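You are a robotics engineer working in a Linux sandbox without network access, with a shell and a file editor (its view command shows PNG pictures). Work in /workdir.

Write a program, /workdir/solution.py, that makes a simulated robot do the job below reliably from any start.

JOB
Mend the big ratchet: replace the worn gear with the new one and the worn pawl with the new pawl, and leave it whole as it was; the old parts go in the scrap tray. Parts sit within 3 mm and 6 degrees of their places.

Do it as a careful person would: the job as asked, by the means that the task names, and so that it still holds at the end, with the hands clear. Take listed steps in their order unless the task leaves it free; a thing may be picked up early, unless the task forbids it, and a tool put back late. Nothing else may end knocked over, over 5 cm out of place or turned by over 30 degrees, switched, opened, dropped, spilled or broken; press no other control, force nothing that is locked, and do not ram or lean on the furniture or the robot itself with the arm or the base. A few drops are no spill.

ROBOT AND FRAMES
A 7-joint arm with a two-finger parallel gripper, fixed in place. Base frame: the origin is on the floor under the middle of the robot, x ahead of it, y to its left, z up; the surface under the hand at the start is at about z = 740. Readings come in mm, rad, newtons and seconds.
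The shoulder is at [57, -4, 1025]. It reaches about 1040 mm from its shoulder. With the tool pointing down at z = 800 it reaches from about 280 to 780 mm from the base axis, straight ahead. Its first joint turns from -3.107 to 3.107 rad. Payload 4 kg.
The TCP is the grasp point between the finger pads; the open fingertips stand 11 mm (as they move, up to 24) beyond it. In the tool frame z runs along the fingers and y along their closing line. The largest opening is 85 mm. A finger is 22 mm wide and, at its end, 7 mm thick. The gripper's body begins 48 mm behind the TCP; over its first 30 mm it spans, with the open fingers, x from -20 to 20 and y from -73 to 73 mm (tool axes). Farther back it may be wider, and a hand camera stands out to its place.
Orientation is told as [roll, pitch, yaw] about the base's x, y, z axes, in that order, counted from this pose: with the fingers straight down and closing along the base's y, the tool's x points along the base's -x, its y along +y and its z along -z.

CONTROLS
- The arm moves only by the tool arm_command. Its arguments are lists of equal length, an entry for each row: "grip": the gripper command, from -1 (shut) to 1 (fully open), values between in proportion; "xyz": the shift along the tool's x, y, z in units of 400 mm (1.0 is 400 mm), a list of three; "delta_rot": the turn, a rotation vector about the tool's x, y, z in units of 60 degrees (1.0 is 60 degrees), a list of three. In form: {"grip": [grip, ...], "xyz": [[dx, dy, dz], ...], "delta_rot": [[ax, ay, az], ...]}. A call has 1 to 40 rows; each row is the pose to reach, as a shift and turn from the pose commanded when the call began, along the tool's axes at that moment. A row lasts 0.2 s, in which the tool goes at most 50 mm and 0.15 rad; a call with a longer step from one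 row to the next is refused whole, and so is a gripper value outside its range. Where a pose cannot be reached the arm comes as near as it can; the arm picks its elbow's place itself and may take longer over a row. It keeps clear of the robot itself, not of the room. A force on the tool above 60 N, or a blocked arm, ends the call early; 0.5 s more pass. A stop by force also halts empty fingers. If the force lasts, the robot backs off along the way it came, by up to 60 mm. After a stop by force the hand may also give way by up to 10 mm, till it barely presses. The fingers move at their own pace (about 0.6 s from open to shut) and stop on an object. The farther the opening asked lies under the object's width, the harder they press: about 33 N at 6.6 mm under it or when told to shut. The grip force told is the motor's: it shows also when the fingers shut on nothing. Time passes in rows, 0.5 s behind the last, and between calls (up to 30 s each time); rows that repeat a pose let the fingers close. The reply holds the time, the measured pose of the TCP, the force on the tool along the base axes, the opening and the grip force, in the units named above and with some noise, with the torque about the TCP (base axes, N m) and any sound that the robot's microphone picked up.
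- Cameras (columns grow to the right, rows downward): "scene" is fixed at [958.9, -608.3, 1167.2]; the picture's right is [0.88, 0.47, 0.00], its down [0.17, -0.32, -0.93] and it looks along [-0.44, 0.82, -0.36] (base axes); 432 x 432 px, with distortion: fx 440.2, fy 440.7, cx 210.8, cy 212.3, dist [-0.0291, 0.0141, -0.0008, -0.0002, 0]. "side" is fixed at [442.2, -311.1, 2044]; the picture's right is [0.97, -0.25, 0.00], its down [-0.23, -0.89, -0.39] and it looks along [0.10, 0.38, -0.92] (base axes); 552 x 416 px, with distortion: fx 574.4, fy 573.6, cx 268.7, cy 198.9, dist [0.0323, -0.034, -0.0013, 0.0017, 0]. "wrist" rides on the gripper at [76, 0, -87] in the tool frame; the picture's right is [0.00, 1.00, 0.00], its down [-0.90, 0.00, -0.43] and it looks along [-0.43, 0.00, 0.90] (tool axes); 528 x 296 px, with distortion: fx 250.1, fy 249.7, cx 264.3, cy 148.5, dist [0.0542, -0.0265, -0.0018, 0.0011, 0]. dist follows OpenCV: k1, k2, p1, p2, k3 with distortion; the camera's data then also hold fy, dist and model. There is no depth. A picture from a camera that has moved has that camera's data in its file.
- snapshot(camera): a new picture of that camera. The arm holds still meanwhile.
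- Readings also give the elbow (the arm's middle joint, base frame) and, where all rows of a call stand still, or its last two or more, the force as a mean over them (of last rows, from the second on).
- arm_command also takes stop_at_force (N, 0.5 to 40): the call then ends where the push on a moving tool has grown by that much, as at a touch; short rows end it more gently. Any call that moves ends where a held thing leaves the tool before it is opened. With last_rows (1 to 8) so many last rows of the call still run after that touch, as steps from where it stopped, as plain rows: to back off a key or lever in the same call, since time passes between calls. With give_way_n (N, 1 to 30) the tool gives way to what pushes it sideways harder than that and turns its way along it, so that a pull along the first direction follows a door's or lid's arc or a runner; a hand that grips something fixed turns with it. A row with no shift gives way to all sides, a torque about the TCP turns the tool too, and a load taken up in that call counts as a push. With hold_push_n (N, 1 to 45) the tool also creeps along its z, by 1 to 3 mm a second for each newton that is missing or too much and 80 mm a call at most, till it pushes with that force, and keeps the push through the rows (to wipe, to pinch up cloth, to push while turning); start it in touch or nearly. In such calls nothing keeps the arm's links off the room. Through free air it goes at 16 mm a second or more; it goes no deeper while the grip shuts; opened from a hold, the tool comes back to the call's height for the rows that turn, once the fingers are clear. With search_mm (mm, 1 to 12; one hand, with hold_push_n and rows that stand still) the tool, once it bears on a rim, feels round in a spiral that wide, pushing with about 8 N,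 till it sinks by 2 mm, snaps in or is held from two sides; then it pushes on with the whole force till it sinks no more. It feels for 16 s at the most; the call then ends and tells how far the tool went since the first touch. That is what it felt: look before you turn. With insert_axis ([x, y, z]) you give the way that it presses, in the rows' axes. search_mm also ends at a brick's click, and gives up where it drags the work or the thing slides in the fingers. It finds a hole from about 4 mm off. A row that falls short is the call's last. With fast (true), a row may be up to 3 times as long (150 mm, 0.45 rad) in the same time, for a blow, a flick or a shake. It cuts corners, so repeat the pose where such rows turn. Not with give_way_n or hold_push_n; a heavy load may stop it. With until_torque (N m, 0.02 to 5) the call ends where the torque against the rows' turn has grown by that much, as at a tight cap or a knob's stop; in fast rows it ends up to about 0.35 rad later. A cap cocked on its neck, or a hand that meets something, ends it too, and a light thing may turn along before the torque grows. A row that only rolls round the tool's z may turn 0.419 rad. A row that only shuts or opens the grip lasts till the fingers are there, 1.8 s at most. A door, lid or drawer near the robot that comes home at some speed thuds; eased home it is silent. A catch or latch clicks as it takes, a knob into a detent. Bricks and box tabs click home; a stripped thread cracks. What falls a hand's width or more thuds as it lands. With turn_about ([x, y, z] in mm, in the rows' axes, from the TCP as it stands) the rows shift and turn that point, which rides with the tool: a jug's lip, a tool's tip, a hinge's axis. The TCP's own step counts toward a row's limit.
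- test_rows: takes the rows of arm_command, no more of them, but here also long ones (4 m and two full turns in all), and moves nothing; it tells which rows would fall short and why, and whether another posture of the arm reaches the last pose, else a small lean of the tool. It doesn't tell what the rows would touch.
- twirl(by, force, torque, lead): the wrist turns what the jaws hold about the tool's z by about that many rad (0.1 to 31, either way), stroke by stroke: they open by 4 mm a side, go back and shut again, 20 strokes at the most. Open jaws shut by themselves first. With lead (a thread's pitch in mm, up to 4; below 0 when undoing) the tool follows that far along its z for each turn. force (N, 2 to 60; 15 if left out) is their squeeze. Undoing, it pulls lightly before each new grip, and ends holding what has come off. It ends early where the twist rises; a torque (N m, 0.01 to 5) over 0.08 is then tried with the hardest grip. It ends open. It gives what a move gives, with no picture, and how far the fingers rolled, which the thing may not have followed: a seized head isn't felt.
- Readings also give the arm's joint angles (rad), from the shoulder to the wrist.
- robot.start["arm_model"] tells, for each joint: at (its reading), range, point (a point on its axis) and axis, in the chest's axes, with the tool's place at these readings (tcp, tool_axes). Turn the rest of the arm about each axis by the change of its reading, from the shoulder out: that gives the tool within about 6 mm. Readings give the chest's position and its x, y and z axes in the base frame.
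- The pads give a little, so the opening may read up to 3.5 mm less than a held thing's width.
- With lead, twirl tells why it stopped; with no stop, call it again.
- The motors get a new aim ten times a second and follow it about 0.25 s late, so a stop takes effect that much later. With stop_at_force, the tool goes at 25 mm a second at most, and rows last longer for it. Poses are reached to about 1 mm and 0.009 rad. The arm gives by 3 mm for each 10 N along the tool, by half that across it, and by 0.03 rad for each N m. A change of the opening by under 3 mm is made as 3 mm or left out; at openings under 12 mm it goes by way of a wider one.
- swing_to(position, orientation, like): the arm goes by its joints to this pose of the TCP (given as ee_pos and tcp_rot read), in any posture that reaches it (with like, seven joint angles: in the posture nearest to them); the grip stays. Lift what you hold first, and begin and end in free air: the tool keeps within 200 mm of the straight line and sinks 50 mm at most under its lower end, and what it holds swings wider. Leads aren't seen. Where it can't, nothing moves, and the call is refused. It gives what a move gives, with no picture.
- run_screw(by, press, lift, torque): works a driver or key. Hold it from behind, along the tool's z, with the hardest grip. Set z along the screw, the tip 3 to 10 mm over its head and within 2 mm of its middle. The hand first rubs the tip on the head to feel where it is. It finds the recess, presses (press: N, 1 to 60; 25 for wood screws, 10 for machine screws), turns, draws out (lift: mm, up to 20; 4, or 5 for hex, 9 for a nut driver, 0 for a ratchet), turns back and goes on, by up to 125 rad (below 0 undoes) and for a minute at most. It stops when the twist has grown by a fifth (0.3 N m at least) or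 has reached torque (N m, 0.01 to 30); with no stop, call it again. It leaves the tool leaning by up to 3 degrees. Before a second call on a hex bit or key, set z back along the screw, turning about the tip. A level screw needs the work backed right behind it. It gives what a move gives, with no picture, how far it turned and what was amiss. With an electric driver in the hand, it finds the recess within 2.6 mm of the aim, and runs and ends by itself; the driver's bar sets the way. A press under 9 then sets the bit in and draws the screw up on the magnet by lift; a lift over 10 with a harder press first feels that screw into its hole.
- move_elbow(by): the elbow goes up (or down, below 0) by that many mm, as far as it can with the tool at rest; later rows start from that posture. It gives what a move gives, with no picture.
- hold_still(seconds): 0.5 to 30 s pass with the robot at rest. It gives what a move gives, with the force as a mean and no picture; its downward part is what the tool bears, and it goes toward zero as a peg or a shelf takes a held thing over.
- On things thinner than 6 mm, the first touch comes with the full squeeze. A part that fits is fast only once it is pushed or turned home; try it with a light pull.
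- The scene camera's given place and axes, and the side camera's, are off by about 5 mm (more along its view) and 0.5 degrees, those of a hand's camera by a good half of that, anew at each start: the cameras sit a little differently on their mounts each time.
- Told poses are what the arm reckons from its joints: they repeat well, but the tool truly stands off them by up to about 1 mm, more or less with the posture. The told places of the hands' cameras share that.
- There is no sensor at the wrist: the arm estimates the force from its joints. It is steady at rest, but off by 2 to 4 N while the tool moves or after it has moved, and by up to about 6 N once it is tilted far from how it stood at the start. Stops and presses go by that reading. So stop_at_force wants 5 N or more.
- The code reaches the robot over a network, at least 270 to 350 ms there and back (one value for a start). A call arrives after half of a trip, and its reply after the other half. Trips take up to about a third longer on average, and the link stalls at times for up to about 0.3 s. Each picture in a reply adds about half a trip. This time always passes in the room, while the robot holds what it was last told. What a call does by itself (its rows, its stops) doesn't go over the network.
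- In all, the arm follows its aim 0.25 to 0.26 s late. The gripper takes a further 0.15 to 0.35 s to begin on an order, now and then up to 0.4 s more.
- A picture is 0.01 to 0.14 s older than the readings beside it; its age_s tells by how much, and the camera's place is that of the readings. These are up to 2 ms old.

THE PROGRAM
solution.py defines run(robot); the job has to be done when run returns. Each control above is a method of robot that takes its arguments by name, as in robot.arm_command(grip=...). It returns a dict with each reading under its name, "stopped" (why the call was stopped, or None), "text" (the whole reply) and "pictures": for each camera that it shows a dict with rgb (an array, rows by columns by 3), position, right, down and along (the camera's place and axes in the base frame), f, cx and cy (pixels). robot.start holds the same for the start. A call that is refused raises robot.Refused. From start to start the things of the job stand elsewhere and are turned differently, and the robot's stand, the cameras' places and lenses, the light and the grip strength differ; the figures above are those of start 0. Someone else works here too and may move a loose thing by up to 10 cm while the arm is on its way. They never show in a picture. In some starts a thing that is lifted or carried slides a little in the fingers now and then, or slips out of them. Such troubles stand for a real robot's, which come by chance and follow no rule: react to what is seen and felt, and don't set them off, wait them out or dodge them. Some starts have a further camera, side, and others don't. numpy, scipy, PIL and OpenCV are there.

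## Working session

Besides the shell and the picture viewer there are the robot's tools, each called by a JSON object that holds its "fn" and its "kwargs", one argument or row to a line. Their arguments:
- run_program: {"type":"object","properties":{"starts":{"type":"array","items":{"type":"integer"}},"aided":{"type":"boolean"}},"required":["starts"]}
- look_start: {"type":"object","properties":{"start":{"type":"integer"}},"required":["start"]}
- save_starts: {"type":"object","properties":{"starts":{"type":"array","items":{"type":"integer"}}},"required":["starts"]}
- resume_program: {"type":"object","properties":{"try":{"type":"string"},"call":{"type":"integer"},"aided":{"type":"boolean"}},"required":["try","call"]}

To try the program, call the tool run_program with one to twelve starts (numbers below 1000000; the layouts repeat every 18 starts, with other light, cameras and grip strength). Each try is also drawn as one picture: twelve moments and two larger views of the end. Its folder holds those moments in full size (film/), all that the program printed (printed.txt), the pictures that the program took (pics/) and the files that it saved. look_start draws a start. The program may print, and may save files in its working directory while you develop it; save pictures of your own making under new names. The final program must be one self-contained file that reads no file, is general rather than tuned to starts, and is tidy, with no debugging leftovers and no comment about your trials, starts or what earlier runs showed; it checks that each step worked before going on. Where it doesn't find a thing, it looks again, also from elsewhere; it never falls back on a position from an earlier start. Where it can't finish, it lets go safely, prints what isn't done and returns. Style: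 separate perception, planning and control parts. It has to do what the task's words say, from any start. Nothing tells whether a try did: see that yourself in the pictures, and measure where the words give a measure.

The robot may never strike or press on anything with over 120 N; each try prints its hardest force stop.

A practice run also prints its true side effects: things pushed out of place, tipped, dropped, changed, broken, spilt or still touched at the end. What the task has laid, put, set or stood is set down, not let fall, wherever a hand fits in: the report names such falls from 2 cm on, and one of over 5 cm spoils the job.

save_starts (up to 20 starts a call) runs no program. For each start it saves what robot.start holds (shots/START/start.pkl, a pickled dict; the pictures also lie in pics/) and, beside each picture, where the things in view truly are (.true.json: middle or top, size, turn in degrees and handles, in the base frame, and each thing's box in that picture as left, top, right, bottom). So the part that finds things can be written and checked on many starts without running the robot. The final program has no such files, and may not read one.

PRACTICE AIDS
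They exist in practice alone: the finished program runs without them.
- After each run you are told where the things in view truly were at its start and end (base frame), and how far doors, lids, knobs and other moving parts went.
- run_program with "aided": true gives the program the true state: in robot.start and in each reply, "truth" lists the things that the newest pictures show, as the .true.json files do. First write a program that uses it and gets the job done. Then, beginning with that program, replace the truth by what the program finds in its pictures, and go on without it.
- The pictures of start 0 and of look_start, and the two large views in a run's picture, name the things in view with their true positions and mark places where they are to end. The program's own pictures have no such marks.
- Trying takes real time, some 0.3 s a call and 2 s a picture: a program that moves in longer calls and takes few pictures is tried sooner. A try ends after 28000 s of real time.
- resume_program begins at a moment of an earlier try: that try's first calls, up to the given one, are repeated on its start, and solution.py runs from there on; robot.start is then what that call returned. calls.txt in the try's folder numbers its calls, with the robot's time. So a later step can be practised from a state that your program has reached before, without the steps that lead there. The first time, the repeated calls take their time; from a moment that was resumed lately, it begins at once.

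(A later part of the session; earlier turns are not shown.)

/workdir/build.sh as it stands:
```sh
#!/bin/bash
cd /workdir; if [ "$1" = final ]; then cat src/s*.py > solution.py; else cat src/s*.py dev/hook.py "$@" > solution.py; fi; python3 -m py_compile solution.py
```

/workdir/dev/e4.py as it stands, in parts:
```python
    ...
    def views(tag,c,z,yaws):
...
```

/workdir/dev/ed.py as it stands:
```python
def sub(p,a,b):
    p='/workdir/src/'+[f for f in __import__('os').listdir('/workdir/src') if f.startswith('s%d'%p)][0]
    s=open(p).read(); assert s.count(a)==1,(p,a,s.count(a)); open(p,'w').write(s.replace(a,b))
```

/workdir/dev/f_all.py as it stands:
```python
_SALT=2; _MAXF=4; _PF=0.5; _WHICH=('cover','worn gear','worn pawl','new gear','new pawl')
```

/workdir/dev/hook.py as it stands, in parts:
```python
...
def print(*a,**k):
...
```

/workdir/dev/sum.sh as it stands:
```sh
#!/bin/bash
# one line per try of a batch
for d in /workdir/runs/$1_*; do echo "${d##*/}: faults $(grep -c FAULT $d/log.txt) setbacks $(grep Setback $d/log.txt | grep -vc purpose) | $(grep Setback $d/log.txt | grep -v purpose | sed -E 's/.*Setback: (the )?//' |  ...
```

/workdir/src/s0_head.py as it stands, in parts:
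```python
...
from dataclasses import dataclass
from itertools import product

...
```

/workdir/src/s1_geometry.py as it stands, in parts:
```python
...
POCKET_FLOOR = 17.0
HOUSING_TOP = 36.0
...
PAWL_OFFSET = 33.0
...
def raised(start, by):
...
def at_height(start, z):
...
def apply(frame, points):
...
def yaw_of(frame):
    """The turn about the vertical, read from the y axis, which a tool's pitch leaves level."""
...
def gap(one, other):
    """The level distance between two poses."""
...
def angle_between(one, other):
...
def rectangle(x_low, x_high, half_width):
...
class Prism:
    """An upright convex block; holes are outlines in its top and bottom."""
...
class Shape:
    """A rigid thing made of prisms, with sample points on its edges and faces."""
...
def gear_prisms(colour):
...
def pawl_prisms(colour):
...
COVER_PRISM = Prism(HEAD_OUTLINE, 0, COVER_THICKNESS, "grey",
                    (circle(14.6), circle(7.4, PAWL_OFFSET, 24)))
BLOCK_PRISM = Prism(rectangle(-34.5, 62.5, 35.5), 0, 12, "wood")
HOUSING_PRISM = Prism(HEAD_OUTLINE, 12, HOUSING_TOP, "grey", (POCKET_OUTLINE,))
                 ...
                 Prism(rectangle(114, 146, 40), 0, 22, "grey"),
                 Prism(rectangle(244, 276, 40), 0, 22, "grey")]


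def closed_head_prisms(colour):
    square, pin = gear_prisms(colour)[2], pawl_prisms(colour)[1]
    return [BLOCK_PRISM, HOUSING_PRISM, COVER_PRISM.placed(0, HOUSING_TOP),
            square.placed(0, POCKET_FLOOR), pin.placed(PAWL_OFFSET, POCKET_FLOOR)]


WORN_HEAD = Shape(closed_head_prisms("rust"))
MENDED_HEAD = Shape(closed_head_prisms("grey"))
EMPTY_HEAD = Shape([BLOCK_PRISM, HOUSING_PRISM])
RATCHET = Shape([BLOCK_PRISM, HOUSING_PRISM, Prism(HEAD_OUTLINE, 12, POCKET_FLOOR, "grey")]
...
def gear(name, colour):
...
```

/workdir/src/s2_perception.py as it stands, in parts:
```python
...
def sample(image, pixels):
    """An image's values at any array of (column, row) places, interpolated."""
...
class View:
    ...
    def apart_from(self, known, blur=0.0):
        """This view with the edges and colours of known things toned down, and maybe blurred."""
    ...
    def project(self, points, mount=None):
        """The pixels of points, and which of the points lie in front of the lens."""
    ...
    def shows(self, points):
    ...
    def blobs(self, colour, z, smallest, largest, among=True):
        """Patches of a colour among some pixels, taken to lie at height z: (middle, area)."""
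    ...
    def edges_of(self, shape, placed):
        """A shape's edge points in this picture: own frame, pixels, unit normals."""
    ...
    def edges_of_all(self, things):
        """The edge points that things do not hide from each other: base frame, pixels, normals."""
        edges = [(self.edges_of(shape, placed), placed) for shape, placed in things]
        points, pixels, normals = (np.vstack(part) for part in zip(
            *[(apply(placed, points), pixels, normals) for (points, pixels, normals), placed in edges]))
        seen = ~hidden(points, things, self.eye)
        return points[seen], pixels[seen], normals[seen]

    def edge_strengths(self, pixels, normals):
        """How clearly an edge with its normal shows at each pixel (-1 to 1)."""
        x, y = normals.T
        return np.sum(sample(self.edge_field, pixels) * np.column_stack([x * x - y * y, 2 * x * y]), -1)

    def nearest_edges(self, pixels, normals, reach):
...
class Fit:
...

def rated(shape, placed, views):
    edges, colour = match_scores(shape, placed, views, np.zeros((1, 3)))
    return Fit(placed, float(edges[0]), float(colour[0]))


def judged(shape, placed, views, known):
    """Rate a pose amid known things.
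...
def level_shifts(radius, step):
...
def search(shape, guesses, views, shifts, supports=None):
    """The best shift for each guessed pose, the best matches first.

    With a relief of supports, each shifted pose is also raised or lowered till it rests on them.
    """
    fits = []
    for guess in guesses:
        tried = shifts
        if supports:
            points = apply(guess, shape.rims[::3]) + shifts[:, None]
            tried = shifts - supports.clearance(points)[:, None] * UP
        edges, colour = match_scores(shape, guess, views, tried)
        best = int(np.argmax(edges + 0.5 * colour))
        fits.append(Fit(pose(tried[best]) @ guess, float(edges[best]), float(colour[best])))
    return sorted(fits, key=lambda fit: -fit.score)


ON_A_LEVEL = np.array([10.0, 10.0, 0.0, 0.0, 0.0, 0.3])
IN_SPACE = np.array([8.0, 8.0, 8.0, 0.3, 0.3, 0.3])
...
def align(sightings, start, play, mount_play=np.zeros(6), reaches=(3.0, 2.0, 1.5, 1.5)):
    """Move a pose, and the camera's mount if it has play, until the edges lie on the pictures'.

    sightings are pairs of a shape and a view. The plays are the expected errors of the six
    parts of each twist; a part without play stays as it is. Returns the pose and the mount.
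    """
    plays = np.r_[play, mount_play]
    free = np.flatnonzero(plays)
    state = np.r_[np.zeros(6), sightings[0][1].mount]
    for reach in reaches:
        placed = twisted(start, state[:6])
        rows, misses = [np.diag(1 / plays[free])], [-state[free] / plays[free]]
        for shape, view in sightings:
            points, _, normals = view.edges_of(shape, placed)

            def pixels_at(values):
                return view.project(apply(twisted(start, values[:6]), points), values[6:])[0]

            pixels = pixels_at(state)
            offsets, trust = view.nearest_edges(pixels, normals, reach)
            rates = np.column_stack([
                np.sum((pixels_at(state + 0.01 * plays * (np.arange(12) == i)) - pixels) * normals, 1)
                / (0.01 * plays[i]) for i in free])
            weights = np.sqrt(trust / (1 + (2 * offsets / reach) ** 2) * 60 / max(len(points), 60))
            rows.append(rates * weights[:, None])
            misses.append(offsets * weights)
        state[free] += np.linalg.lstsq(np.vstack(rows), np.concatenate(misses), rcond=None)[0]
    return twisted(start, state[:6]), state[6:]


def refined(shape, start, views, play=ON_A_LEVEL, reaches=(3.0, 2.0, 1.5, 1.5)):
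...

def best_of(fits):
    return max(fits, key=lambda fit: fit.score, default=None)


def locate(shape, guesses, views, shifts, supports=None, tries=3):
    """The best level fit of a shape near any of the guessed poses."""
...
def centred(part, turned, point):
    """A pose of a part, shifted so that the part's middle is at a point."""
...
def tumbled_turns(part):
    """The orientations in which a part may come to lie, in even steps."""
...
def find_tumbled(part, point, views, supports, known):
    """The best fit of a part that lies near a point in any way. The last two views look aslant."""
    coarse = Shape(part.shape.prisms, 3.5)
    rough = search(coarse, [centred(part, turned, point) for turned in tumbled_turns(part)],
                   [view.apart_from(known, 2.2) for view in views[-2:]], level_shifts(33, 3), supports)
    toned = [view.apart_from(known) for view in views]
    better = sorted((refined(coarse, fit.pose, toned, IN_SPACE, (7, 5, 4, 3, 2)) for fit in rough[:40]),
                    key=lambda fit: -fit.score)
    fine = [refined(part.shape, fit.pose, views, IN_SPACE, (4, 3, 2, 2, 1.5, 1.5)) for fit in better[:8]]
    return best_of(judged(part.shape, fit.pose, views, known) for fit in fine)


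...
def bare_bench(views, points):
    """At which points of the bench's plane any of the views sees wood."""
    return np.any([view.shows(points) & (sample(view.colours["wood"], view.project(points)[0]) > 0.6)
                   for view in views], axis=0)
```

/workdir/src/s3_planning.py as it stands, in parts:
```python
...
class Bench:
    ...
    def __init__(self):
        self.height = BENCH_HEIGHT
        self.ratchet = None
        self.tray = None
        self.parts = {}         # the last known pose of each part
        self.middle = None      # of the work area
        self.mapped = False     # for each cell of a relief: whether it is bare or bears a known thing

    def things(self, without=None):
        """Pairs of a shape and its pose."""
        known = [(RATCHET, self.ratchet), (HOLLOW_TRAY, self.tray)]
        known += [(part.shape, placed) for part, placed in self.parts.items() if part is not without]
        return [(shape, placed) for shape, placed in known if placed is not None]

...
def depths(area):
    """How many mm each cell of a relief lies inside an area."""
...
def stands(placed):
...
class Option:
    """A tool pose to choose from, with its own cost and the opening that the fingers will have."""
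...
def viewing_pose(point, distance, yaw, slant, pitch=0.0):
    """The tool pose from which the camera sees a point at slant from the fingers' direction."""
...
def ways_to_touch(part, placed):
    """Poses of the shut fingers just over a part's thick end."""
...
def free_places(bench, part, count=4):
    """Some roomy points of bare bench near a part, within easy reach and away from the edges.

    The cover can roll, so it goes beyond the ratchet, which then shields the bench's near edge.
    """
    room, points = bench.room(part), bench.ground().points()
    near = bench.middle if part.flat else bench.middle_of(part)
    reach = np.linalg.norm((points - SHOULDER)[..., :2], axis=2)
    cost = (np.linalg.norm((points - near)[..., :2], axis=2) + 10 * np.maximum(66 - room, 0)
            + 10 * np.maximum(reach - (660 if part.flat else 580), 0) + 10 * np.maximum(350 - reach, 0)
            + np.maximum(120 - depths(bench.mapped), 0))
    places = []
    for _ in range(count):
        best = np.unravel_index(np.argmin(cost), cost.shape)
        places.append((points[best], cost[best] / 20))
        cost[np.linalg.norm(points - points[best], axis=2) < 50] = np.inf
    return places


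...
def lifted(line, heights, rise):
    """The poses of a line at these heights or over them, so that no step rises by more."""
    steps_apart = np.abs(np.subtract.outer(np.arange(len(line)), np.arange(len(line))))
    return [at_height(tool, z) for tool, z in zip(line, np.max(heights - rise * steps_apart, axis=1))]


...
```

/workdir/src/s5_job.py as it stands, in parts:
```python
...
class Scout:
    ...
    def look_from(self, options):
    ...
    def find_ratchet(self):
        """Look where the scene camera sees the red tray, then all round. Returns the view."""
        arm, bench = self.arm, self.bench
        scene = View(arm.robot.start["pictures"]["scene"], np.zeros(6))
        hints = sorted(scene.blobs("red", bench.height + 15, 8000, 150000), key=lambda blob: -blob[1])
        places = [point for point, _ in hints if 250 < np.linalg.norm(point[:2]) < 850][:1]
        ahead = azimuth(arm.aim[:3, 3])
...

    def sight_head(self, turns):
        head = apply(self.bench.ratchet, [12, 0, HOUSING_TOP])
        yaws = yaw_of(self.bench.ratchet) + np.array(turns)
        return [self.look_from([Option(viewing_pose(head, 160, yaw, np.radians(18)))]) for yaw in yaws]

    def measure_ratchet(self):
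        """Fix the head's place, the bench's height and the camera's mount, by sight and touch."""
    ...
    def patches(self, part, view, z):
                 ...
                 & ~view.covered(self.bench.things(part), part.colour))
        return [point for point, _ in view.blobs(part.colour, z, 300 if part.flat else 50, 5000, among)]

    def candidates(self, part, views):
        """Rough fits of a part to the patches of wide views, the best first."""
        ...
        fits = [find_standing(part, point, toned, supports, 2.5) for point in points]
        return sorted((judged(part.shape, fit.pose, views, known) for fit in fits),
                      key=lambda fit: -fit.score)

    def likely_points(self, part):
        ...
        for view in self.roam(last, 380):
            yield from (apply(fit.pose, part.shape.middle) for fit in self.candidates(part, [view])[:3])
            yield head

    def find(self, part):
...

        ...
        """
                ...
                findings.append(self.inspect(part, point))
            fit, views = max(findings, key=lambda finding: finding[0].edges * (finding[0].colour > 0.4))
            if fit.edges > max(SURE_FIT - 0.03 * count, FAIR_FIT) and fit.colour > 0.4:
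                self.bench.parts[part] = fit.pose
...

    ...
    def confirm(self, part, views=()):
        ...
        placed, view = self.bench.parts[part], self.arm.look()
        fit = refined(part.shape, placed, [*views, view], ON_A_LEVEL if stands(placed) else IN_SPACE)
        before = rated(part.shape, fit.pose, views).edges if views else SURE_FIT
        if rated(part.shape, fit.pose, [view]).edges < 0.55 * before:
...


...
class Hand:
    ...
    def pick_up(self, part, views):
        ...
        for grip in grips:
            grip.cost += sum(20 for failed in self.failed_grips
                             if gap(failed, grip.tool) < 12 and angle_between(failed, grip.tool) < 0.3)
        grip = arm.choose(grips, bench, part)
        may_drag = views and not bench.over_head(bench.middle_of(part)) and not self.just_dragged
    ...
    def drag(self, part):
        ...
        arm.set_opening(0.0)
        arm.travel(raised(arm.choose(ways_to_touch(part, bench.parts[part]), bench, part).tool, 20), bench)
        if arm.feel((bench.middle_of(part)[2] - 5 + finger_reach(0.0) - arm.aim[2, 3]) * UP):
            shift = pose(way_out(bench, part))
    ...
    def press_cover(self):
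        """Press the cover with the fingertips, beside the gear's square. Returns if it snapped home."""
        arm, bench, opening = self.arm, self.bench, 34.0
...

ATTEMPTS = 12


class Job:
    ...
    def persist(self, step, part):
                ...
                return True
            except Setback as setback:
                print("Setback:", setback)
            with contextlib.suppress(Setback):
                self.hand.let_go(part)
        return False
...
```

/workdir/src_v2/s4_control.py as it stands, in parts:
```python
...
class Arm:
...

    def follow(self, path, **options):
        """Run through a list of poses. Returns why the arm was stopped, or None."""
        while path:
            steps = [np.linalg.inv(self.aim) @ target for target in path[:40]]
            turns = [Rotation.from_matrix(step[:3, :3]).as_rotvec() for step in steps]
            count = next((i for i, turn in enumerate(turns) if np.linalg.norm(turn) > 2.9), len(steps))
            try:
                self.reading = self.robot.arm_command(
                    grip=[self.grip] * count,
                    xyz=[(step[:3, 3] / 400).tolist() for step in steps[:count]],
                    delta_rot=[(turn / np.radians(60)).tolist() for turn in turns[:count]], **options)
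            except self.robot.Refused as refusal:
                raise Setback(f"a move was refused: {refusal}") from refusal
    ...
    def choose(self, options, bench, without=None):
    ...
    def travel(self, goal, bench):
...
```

```bash
cd /workdir; cp -r src src_v3; python3 - <<'E'
exec(open('/workdir/dev/ed.py').read())
sub(1,'MENDED_HEAD = Shape(closed_head_prisms("grey"))\n','')
sub(1,'''def closed_head_prisms(colour):
    square, pin = gear_prisms(colour)[2], pawl_prisms(colour)[1]
    return [BLOCK_PRISM, HOUSING_PRISM, COVER_PRISM.placed(0, HOUSING_TOP),
            square.placed(0, POCKET_FLOOR), pin.placed(PAWL_OFFSET, POCKET_FLOOR)]


WORN_HEAD = Shape(closed_head_prisms("rust"))
''','''WORN_HEAD = Shape([BLOCK_PRISM, HOUSING_PRISM, COVER_PRISM.placed(0, HOUSING_TOP),
                   gear_prisms("rust")[-1].placed(0, POCKET_FLOOR),
                   pawl_prisms("rust")[-1].placed(PAWL_OFFSET, POCKET_FLOOR)])
''')
sub(1,'''                 Prism(rectangle(244, 276, 40), 0, 22, "grey")]


WORN_HEAD''','''                 Prism(rectangle(244, 276, 40), 0, 22, "grey")]

WORN_HEAD''')
sub(2,'''        edges = [(self.edges_of(shape, placed), placed) for shape, placed in things]
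        points, pixels, normals = (np.vstack(part) for part in zip(
            *[(apply(placed, points), pixels, normals) for (points, pixels, normals), placed in edges]))
''','''        edges = []
        for shape, placed in things:
            points, pixels, normals = self.edges_of(shape, placed)
            edges.append((apply(placed, points), pixels, normals))
        points, pixels, normals = (np.vstack(part) for part in zip(*edges))
''')
sub(2,'''        return np.sum(sample(self.edge_field, pixels) * np.column_stack([x * x - y * y, 2 * x * y]), -1)
''','''        doubled = np.column_stack([x * x - y * y, 2 * x * y])
        return np.sum(sample(self.edge_field, pixels) * doubled, -1)
''')
sub(2,'''            rates = np.column_stack([
                np.sum((pixels_at(state + 0.01 * plays * (np.arange(12) == i)) - pixels) * normals, 1)
                / (0.01 * plays[i]) for i in free])
''','''            rates = np.column_stack([np.sum((pixels_at(state + probe) - pixels) * normals, 1)
                                     / probe.sum() for probe in np.diag(0.01 * plays)[free]])
''')
sub(2,'''    rough = search(coarse, [centred(part, turned, point) for turned in tumbled_turns(part)],
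                   [view.apart_from(known, 2.2) for view in views[-2:]], level_shifts(33, 3), supports)
    toned = [view.apart_from(known) for view in views]
    better = sorted((refined(coarse, fit.pose, toned, IN_SPACE, (7, 5, 4, 3, 2)) for fit in rough[:40]),
                    key=lambda fit: -fit.score)
    fine = [refined(part.shape, fit.pose, views, IN_SPACE, (4, 3, 2, 2, 1.5, 1.5)) for fit in better[:8]]
    return best_of(judged(part.shape, fit.pose, views, known) for fit in fine)
''','''    guesses = [centred(part, turned, point) for turned in tumbled_turns(part)]
    blurred = [view.apart_from(known, 2.2) for view in views[-2:]]
    toned = [view.apart_from(known) for view in views]
    fits = search(coarse, guesses, blurred, level_shifts(33, 3), supports)[:40]
    fits = ranked(refined(coarse, fit.pose, toned, IN_SPACE, (7, 5, 4, 3, 2)) for fit in fits)[:8]
    fits = [refined(part.shape, fit.pose, views, IN_SPACE, (4, 3, 2, 2, 1.5, 1.5)) for fit in fits]
    return best_of(judged(part.shape, fit.pose, views, known) for fit in fits)
''')
sub(2,'''    return sorted(fits, key=lambda fit: -fit.score)


ON_A_LEVEL''','''    return ranked(fits)


ON_A_LEVEL''')
sub(2,'''def best_of(fits):
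    return max(fits, key=lambda fit: fit.score, default=None)


''','')
sub(2,'''def rated(shape, placed, views):''','''def ranked(fits):
    return sorted(fits, key=lambda fit: -fit.score)


def best_of(fits):
    return max(fits, key=lambda fit: fit.score, default=None)


def rated(shape, placed, views):''')
sub(2,'''    return np.any([view.shows(points) & (sample(view.colours["wood"], view.project(points)[0]) > 0.6)
                   for view in views], axis=0)
''','''    wood = [view.shows(points) * sample(view.colours["wood"], view.project(points)[0])
            for view in views]
    return np.max(wood, axis=0) > 0.6
''')
sub(3,'''# for each cell of a relief: whether it is bare or bears a known thing''','''# for each cell of a relief: whether it is bare or its thing known''')
sub(3,'''        known += [(part.shape, placed) for part, placed in self.parts.items() if part is not without]
''','''        known += [(part.shape, self.parts[part]) for part in self.parts if part is not without]
''')
sub(3,'''    cost = (np.linalg.norm((points - near)[..., :2], axis=2) + 10 * np.maximum(66 - room, 0)
            + 10 * np.maximum(reach - (660 if part.flat else 580), 0) + 10 * np.maximum(350 - reach, 0)
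            + np.maximum(120 - depths(bench.mapped), 0))
''','''    awkward = np.abs(reach - np.clip(reach, 350, 660 if part.flat else 580))
    cost = (np.linalg.norm((points - near)[..., :2], axis=2) + 10 * awkward
            + 10 * np.maximum(66 - room, 0) + np.maximum(120 - depths(bench.mapped), 0))
''')
sub(3,'''    return [at_height(tool, z) for tool, z in zip(line, np.max(heights - rise * steps_apart, axis=1))]
''','''    heights = np.max(heights - rise * steps_apart, axis=1)
    return [at_height(tool, z) for tool, z in zip(line, heights)]
''')
sub(4,'''            steps = [np.linalg.inv(self.aim) @ target for target in path[:40]]
            turns = [Rotation.from_matrix(step[:3, :3]).as_rotvec() for step in steps]
            count = next((i for i, turn in enumerate(turns) if np.linalg.norm(turn) > 2.9), len(steps))
            try:
                self.reading = self.robot.arm_command(
                    grip=[self.grip] * count,
                    xyz=[(step[:3, 3] / 400).tolist() for step in steps[:count]],
                    delta_rot=[(turn / np.radians(60)).tolist() for turn in turns[:count]], **options)
            except''','''            rows = self.rows_for(path)
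            count = len(rows["grip"])
            try:
                self.reading = self.robot.arm_command(**rows, **options)
            except''')
sub(4,'''    def follow(self, path, **options):''','''    def rows_for(self, path):
        """The rows for as much of a path as one call can take: 40, and less than half a turn."""
        path = list(takewhile(lambda target: angle_between(self.aim, target) <= 2.9, path[:40]))
        steps = np.linalg.inv(self.aim) @ np.array(path)
        turns = Rotation.from_matrix(steps[:, :3, :3]).as_rotvec()
        return {"grip": [self.grip] * len(steps), "xyz": (steps[:, :3, 3] / 400).tolist(),
                "delta_rot": (turns / np.radians(60)).tolist()}

    def follow(self, path, **options):''')
sub(0,'from itertools import product','from itertools import product, takewhile')
sub(5,'''        hints = sorted(scene.blobs("red", bench.height + 15, 8000, 150000), key=lambda blob: -blob[1])
''','''        hints = scene.blobs("red", bench.height + 15, 8000, 150000)
        hints.sort(key=lambda blob: -blob[1])
''')
sub(5,'''        yaws = yaw_of(self.bench.ratchet) + np.array(turns)
        return [self.look_from([Option(viewing_pose(head, 160, yaw, np.radians(18)))]) for yaw in yaws]
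''','''        return [self.look_from([Option(viewing_pose(head, 160, yaw, np.radians(18)))])
                for yaw in yaw_of(self.bench.ratchet) + np.array(turns)]
''')
sub(5,'''        return [point for point, _ in view.blobs(part.colour, z, 300 if part.flat else 50, 5000, among)]
''','''        smallest = 300 if part.flat else 50
        return [point for point, _ in view.blobs(part.colour, z, smallest, 5000, among)]
''')
sub(5,'''        return sorted((judged(part.shape, fit.pose, views, known) for fit in fits),
                      key=lambda fit: -fit.score)
''','''        return ranked(judged(part.shape, fit.pose, views, known) for fit in fits)
''')
sub(5,'''            yield from (apply(fit.pose, part.shape.middle) for fit in self.candidates(part, [view])[:3])
''','''            for fit in self.candidates(part, [view])[:3]:
                yield apply(fit.pose, part.shape.middle)
''')
sub(5,'''            fit, views = max(findings, key=lambda finding: finding[0].edges * (finding[0].colour > 0.4))
''','''            fit, views = max(findings, key=lambda found: found[0].edges * (found[0].colour > 0.4))
''')
sub(5,'''        fit = refined(part.shape, placed, [*views, view], ON_A_LEVEL if stands(placed) else IN_SPACE)
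''','''        play = ON_A_LEVEL if stands(placed) else IN_SPACE
        fit = refined(part.shape, placed, [*views, view], play)
''')
sub(5,'''            grip.cost += sum(20 for failed in self.failed_grips
                             if gap(failed, grip.tool) < 12 and angle_between(failed, grip.tool) < 0.3)
''','''            grip.cost += 20 * sum(gap(tool, grip.tool) < 12 and angle_between(tool, grip.tool) < 0.3
                                  for tool in self.failed_grips)
''')
sub(5,'''        arm.travel(raised(arm.choose(ways_to_touch(part, bench.parts[part]), bench, part).tool, 20), bench)
''','''        touch = arm.choose(ways_to_touch(part, bench.parts[part]), bench, part).tool
        arm.travel(raised(touch, 20), bench)
''')
sub(5,'''"""Press the cover with the fingertips, beside the gear's square. Returns if it snapped home."""''',
      '''"""Press the cover with the fingertips, astride the gear. Returns whether it snapped."""''')
sub(5,'''ATTEMPTS = 12
''','''ATTEMPTS = 12
MISHAPS = (Setback, ValueError, cv2.error)      # the last two come of pictures that fit nothing
''')
sub(5,'''            except Setback as setback:
                print("Setback:", setback)
            with contextlib.suppress(Setback):
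''','''            except MISHAPS as mishap:
                print("Setback:", mishap)
            with contextlib.suppress(*MISHAPS):
''')
E
awk 'length>100{print FILENAME":"FNR": "length": "$0}' src/s*.py; sed -i 's/_SALT=2/_SALT=3/' dev/f_all.py; ./build.sh dev/fault.py dev/f_all.py && echo built
```

```text
built
```

{"fn": "run_program", "kwargs": {
  "starts": [30,31,32,33,34,35,0,1,2,3,4,5],
  "aided": true
}}

```text
start 30: the program ran to its end; ended at 296 s after 118 calls; force stops 0; side effects: none; picture: runs/029_start30/film.png
truly, at the start (base frame, mm): new pawl middle [473.0, 317.0, 761.0], turned -16.0 degrees; new gear middle [478.0, 412.0, 765.0], turned -122.0 degrees; ratchet cover middle [409.0, 235.0, 780.0], turned -45.0 degrees; worn gear middle [399.0, 244.0, 782.0], turned -45.0 degrees; worn pawl middle [422.0, 222.0, 778.0], turned -45.0 degrees; scrap tray top [283.0, 325.0, 744.0], turned -45.0 degrees
truly, at the end (base frame, mm): new pawl middle [422.0, 221.0, 778.0], turned -45.0 degrees; new gear middle [399.0, 245.0, 782.0], turned -45.0 degrees; ratchet cover middle [409.0, 235.0, 780.0], turned -45.0 degrees; worn gear middle [262.0, 305.0, 769.0], turned -60.0 degrees; worn pawl middle [303.0, 348.0, 765.0], turned -60.0 degrees; scrap tray top [283.0, 325.0, 744.0], turned -45.0 degrees; scrap tray middle [283.0, 325.0, 756.0], turned -45.0 degrees; leaflet middle [723.0, 411.0, 873.0], turned -44.0 degrees
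The ratchet is mended.

start 31: the program ran to its end; ended at 501 s after 202 calls; force stops 0; side effects: none; picture: runs/029_start31/film.png
truly, at the start (base frame, mm): new pawl middle [602.0, 347.0, 761.0], turned -49.0 degrees; new gear middle [445.0, 489.0, 765.0], turned -61.0 degrees; ratchet cover middle [515.0, 270.0, 780.0], turned -45.0 degrees; worn gear middle [506.0, 279.0, 782.0], turned -45.0 degrees; worn pawl middle [528.0, 257.0, 778.0], turned -45.0 degrees; scrap tray top [389.0, 361.0, 744.0], turned -45.0 degrees; scrap tray middle [389.0, 361.0, 756.0], turned -45.0 degrees
truly, at the end (base frame, mm): new pawl middle [528.0, 257.0, 778.0], turned -45.0 degrees; new gear middle [505.0, 280.0, 782.0], turned -135.0 degrees; ratchet cover middle [515.0, 270.0, 780.0], turned -46.0 degrees; worn gear middle [383.0, 405.0, 763.0], turned 62.0 degrees; worn pawl middle [368.0, 342.0, 765.0], turned -30.0 degrees; scrap tray top [386.0, 363.0, 744.0], turned -45.0 degrees; scrap tray middle [386.0, 363.0, 756.0], turned -45.0 degrees; leaflet middle [799.0, 438.0, 873.0], turned -56.0 degrees
The ratchet is mended.

start 32: the program ran to its end; ended at 584 s after 239 calls; force stops 0; side effects: none; picture: runs/029_start32/film.png
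truly, at the start (base frame, mm): new pawl middle [540.0, 327.0, 761.0], turned -16.0 degrees; new gear middle [493.0, 382.0, 765.0], turned 125.0 degrees; ratchet cover middle [479.0, 235.0, 780.0], turned -45.0 degrees; worn gear middle [470.0, 244.0, 782.0], turned -45.0 degrees; worn pawl middle [492.0, 222.0, 778.0], turned -45.0 degrees; scrap tray top [353.0, 325.0, 744.0], turned -45.0 degrees; scrap tray middle [353.0, 325.0, 756.0], turned -45.0 degrees
truly, at the end (base frame, mm): new pawl middle [493.0, 222.0, 778.0], turned -45.0 degrees; new gear middle [471.0, 244.0, 782.0], turned 45.0 degrees; ratchet cover middle [479.0, 235.0, 780.0], turned -45.0 degrees; worn gear middle [309.0, 284.0, 760.0], turned -120.0 degrees; worn pawl middle [378.0, 295.0, 754.0], turned 70.0 degrees; scrap tray top [349.0, 321.0, 744.0], turned -45.0 degrees; scrap tray middle [349.0, 321.0, 756.0], turned -45.0 degrees; leaflet middle [796.0, 438.0, 873.0], turned -34.0 degrees
The ratchet is mended.

start 33: the program ran to its end; ended at 872 s after 380 calls; force stops 0; side effects: none; picture: runs/029_start33/film.png
truly, at the start (base frame, mm): new pawl middle [660.0, 315.0, 761.0], turned -19.0 degrees; new gear middle [597.0, 415.0, 765.0], turned -72.0 degrees; ratchet cover middle [515.0, 270.0, 780.0], turned -45.0 degrees; worn gear middle [506.0, 279.0, 782.0], turned -45.0 degrees; worn pawl middle [528.0, 257.0, 778.0], turned -45.0 degrees; scrap tray top [389.0, 361.0, 744.0], turned -45.0 degrees; scrap tray middle [389.0, 361.0, 756.0], turned -45.0 degrees
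truly, at the end (base frame, mm): new pawl middle [528.0, 257.0, 778.0], turned -45.0 degrees; new gear middle [505.0, 279.0, 782.0], turned -135.0 degrees; ratchet cover middle [515.0, 270.0, 780.0], turned -46.0 degrees; worn gear middle [370.0, 340.0, 769.0], turned -30.0 degrees; worn pawl middle [436.0, 358.0, 765.0], turned -41.0 degrees; scrap tray top [390.0, 360.0, 744.0], turned -45.0 degrees; scrap tray middle [390.0, 360.0, 756.0], turned -45.0 degrees; leaflet middle [782.0, 578.0, 873.0], turned -48.0 degrees
The ratchet is mended.

start 34: the program ran to its end; ended at 597 s after 246 calls; force stops 0; side effects: none; picture: runs/029_start34/film.png
truly, at the start (base frame, mm): new pawl middle [640.0, 226.0, 761.0], turned -131.0 degrees; new gear middle [507.0, 455.0, 765.0], turned -126.0 degrees; ratchet cover middle [550.0, 235.0, 780.0], turned -45.0 degrees; worn gear middle [541.0, 244.0, 782.0], turned -45.0 degrees; worn pawl middle [563.0, 222.0, 778.0], turned -45.0 degrees; scrap tray top [424.0, 325.0, 744.0], turned -45.0 degrees
truly, at the end (base frame, mm): new pawl middle [563.0, 221.0, 778.0], turned -45.0 degrees; new gear middle [541.0, 245.0, 782.0], turned -45.0 degrees; ratchet cover middle [550.0, 235.0, 780.0], turned -45.0 degrees; worn gear middle [407.0, 305.0, 769.0], turned -60.0 degrees; worn pawl middle [451.0, 345.0, 765.0], turned -30.0 degrees; scrap tray top [424.0, 325.0, 744.0], turned -45.0 degrees; scrap tray middle [424.0, 325.0, 756.0], turned -45.0 degrees; leaflet middle [849.0, 422.0, 873.0], turned -32.0 degrees
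The ratchet is mended.

start 35: the program ran to its end; ended at 838 s after 326 calls; force stops 0; side effects: none; picture: runs/029_start35/film.png
truly, at the start (base frame, mm): new pawl middle [707.0, 336.0, 761.0], turned 76.0 degrees; new gear middle [651.0, 313.0, 765.0], turned 49.0 degrees; ratchet cover middle [515.0, 270.0, 780.0], turned -45.0 degrees; worn gear middle [506.0, 279.0, 782.0], turned -45.0 degrees; worn pawl middle [528.0, 257.0, 778.0], turned -45.0 degrees; scrap tray top [389.0, 361.0, 744.0], turned -45.0 degrees
truly, at the end (base frame, mm): new pawl middle [528.0, 256.0, 778.0], turned -46.0 degrees; new gear middle [506.0, 279.0, 782.0], turned 135.0 degrees; ratchet cover middle [515.0, 270.0, 780.0], turned -45.0 degrees; worn gear middle [369.0, 339.0, 769.0], turned -60.0 degrees; worn pawl middle [411.0, 383.0, 765.0], turned -60.0 degrees; scrap tray top [389.0, 361.0, 744.0], turned -45.0 degrees; scrap tray middle [389.0, 361.0, 756.0], turned -45.0 degrees; leaflet middle [758.0, 588.0, 873.0], turned -45.0 degrees
The ratchet is mended.

start 0: the program ran to its end; ended at 588 s after 244 calls; force stops 0; side effects: none; picture: runs/029_start0/film.png
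truly, at the start (base frame, mm): new pawl middle [553.0, 202.0, 761.0], turned -145.0 degrees; new gear middle [507.0, 455.0, 765.0], turned -103.0 degrees; ratchet cover middle [479.0, 164.0, 780.0], turned -45.0 degrees; worn gear middle [470.0, 173.0, 782.0], turned -45.0 degrees; worn pawl middle [492.0, 151.0, 778.0], turned -45.0 degrees; scrap tray top [354.0, 255.0, 744.0], turned -45.0 degrees; scrap tray middle [354.0, 255.0, 756.0], turned -45.0 degrees
truly, at the end (base frame, mm): new pawl middle [493.0, 151.0, 778.0], turned -44.0 degrees; new gear middle [471.0, 173.0, 782.0], turned -45.0 degrees; ratchet cover middle [479.0, 164.0, 780.0], turned -45.0 degrees; worn gear middle [335.0, 233.0, 769.0], turned -30.0 degrees; worn pawl middle [376.0, 276.0, 765.0], turned -31.0 degrees; scrap tray top [353.0, 254.0, 744.0], turned -45.0 degrees; scrap tray middle [353.0, 254.0, 756.0], turned -45.0 degrees; leaflet middle [822.0, 403.0, 873.0], turned -44.0 degrees
The ratchet is mended.

start 1: the program ran to its end; ended at 618 s after 242 calls; force stops 0; side effects: none; picture: runs/029_start1/film.png
truly, at the start (base frame, mm): new pawl middle [663.0, 401.0, 761.0], turned 106.0 degrees; new gear middle [520.0, 497.0, 765.0], turned 90.0 degrees; ratchet cover middle [550.0, 306.0, 780.0], turned -45.0 degrees; worn gear middle [541.0, 315.0, 782.0], turned -45.0 degrees; worn pawl middle [563.0, 292.0, 778.0], turned -45.0 degrees; scrap tray top [424.0, 396.0, 744.0], turned -45.0 degrees; scrap tray middle [424.0, 396.0, 756.0], turned -45.0 degrees
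truly, at the end (base frame, mm): new pawl middle [564.0, 293.0, 778.0], turned -45.0 degrees; new gear middle [541.0, 315.0, 782.0], turned 45.0 degrees; ratchet cover middle [550.0, 306.0, 780.0], turned -44.0 degrees; worn gear middle [421.0, 398.0, 760.0], turned 133.0 degrees; worn pawl middle [448.0, 419.0, 765.0], turned -32.0 degrees; scrap tray top [424.0, 397.0, 744.0], turned -45.0 degrees; scrap tray middle [424.0, 397.0, 756.0], turned -45.0 degrees; leaflet middle [896.0, 532.0, 873.0], turned -49.0 degrees
The ratchet is mended.

start 2: the program ran to its end; ended at 364 s after 155 calls; force stops 0; side effects: none; picture: runs/029_start2/film.png
truly, at the start (base frame, mm): new pawl middle [644.0, 110.0, 761.0], turned -137.0 degrees; new gear middle [537.0, 338.0, 765.0], turned -67.0 degrees; ratchet cover middle [479.0, 164.0, 780.0], turned -45.0 degrees; worn gear middle [470.0, 173.0, 782.0], turned -45.0 degrees; worn pawl middle [492.0, 151.0, 778.0], turned -45.0 degrees; scrap tray top [354.0, 255.0, 744.0], turned -45.0 degrees; scrap tray middle [354.0, 255.0, 756.0], turned -45.0 degrees
truly, at the end (base frame, mm): new pawl middle [493.0, 151.0, 778.0], turned -45.0 degrees; new gear middle [471.0, 174.0, 782.0], turned -136.0 degrees; ratchet cover middle [479.0, 164.0, 780.0], turned -45.0 degrees; worn gear middle [333.0, 232.0, 769.0], turned -60.0 degrees; worn pawl middle [376.0, 274.0, 765.0], turned -60.0 degrees; scrap tray top [354.0, 255.0, 744.0], turned -45.0 degrees; scrap tray middle [354.0, 255.0, 756.0], turned -45.0 degrees; leaflet middle [765.0, 449.0, 873.0], turned -44.0 degrees
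The ratchet is mended.

start 3: the program ran to its end; ended at 666 s after 267 calls; force stops 0; side effects: none; picture: runs/029_start3/film.png
truly, at the start (base frame, mm): new pawl middle [477.0, 544.0, 761.0], turned -9.0 degrees; new gear middle [462.0, 362.0, 765.0], turned -22.0 degrees; ratchet cover middle [409.0, 306.0, 780.0], turned -45.0 degrees; worn gear middle [399.0, 315.0, 782.0], turned -45.0 degrees; worn pawl middle [422.0, 292.0, 778.0], turned -45.0 degrees; scrap tray top [283.0, 396.0, 744.0], turned -45.0 degrees
truly, at the end (base frame, mm): new pawl middle [422.0, 292.0, 778.0], turned -45.0 degrees; new gear middle [400.0, 315.0, 782.0], turned -135.0 degrees; ratchet cover middle [409.0, 306.0, 780.0], turned -45.0 degrees; worn gear middle [264.0, 375.0, 769.0], turned -30.0 degrees; worn pawl middle [305.0, 418.0, 765.0], turned -30.0 degrees; scrap tray top [283.0, 396.0, 744.0], turned -45.0 degrees; scrap tray middle [283.0, 396.0, 756.0], turned -45.0 degrees; leaflet middle [714.0, 547.0, 873.0], turned -42.0 degrees
The ratchet is mended.

start 4: the program ran to its end; ended at 363 s after 155 calls; force stops 0; side effects: none; picture: runs/029_start4/film.png
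truly, at the start (base frame, mm): new pawl middle [568.0, 140.0, 761.0], turned -44.0 degrees; new gear middle [563.0, 293.0, 765.0], turned -146.0 degrees; ratchet cover middle [479.0, 164.0, 780.0], turned -45.0 degrees; worn gear middle [470.0, 173.0, 782.0], turned -45.0 degrees; worn pawl middle [492.0, 151.0, 778.0], turned -45.0 degrees; scrap tray top [354.0, 255.0, 744.0], turned -45.0 degrees; scrap tray middle [354.0, 255.0, 756.0], turned -45.0 degrees
truly, at the end (base frame, mm): new pawl middle [492.0, 151.0, 778.0], turned -46.0 degrees; new gear middle [470.0, 174.0, 782.0], turned 135.0 degrees; ratchet cover middle [479.0, 164.0, 780.0], turned -46.0 degrees; worn gear middle [350.0, 231.0, 769.0], turned 67.0 degrees; worn pawl middle [370.0, 278.0, 765.0], turned -30.0 degrees; scrap tray top [348.0, 259.0, 744.0], turned -45.0 degrees; scrap tray middle [348.0, 259.0, 756.0], turned -45.0 degrees; leaflet middle [809.0, 381.0, 873.0], turned -45.0 degrees
The ratchet is mended.

start 5: the program ran to its end; ended at 536 s after 224 calls; force stops 0; side effects: none; picture: runs/029_start5/film.png
truly, at the start (base frame, mm): new pawl middle [517.0, 359.0, 761.0], turned -1.0 degrees; new gear middle [554.0, 286.0, 765.0], turned 33.0 degrees; ratchet cover middle [409.0, 306.0, 780.0], turned -45.0 degrees; worn gear middle [399.0, 315.0, 782.0], turned -45.0 degrees; worn pawl middle [422.0, 292.0, 778.0], turned -45.0 degrees; scrap tray top [283.0, 396.0, 744.0], turned -45.0 degrees; scrap tray middle [283.0, 396.0, 756.0], turned -45.0 degrees; leaflet middle [560.0, 556.0, 873.0], turned -34.0 degrees
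truly, at the end (base frame, mm): new pawl middle [422.0, 293.0, 778.0], turned -45.0 degrees; new gear middle [400.0, 315.0, 782.0], turned -45.0 degrees; ratchet cover middle [409.0, 306.0, 780.0], turned -45.0 degrees; worn gear middle [314.0, 417.0, 760.0], turned -90.0 degrees; worn pawl middle [263.0, 376.0, 765.0], turned -29.0 degrees; scrap tray top [283.0, 396.0, 744.0], turned -45.0 degrees; scrap tray middle [283.0, 396.0, 756.0], turned -45.0 degrees; leaflet middle [560.0, 556.0, 873.0], turned -34.0 degrees
The ratchet is mended.
```

```bash
cd /workdir; dev/sum.sh 029; grep -h "Setback" runs/029_*/log.txt | sed -E 's/.*Setback: //' | cut -c1-70 | sort | uniq -c | sort -rn; ./build.sh final; wc -l solution.py; grep -n "truth\|open(\|pickle\|start 0\|trial" solution.py
```

```text
029_start0: faults 4 setbacks 1 | 1 cover did not snap home, so it was turned over; | #244 t588 >>> The ratchet is mended.
029_start1: faults 4 setbacks 1 | 1 new pawl is not where it was; | #242 t617 >>> The ratchet is mended.
029_start2: faults 2 setbacks 0 |  | #155 t364 >>> The ratchet is mended.
029_start3: faults 4 setbacks 2 | 2 held thing left the tool; | #267 t666 >>> The ratchet is mended.
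029_start30: faults 0 setbacks 0 |  | #118 t295 >>> The ratchet is mended.
029_start31: faults 4 setbacks 0 |  | #202 t500 >>> The ratchet is mended.
029_start32: faults 4 setbacks 1 | 1 held thing left the tool; | #239 t584 >>> The ratchet is mended.
029_start33: faults 4 setbacks 8 | 3 fingers missed the cover;2 cover had to be dragged into the open;2 held thing left the tool;1 cover did not snap home, so it was turned over; | #380 t872 >>> The ratchet is mended.
029_start34: faults 4 setbacks 1 | 1 new pawl had to be dragged into the open; | #246 t596 >>> The ratchet is mended.
029_start35: faults 4 setbacks 4 | 1 new pawl had to be dragged into the open;1 fingers met something on the way to the new pawl;1 new pawl does not stand yet;1 new gear does not stand yet; | #326 t838 >>> The ratchet is mended.
029_start4: faults 3 setbacks 0 |  | #155 t363 >>> The ratchet is mended.
029_start5: faults 4 setbacks 2 | 2 fingers missed the cover; | #224 t536 >>> The ratchet is mended.
     40 dropped on purpose
      5 the held thing left the tool
      5 the fingers missed the cover
      2 the new pawl had to be dragged into the open
      2 the cover had to be dragged into the open
      2 the cover did not snap home, so it was turned over
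      1 the new pawl is not where it was
      1 the new pawl does not stand yet
      1 the new gear does not stand yet
      1 the fingers met something on the way to the new pawl
1874 solution.py
```

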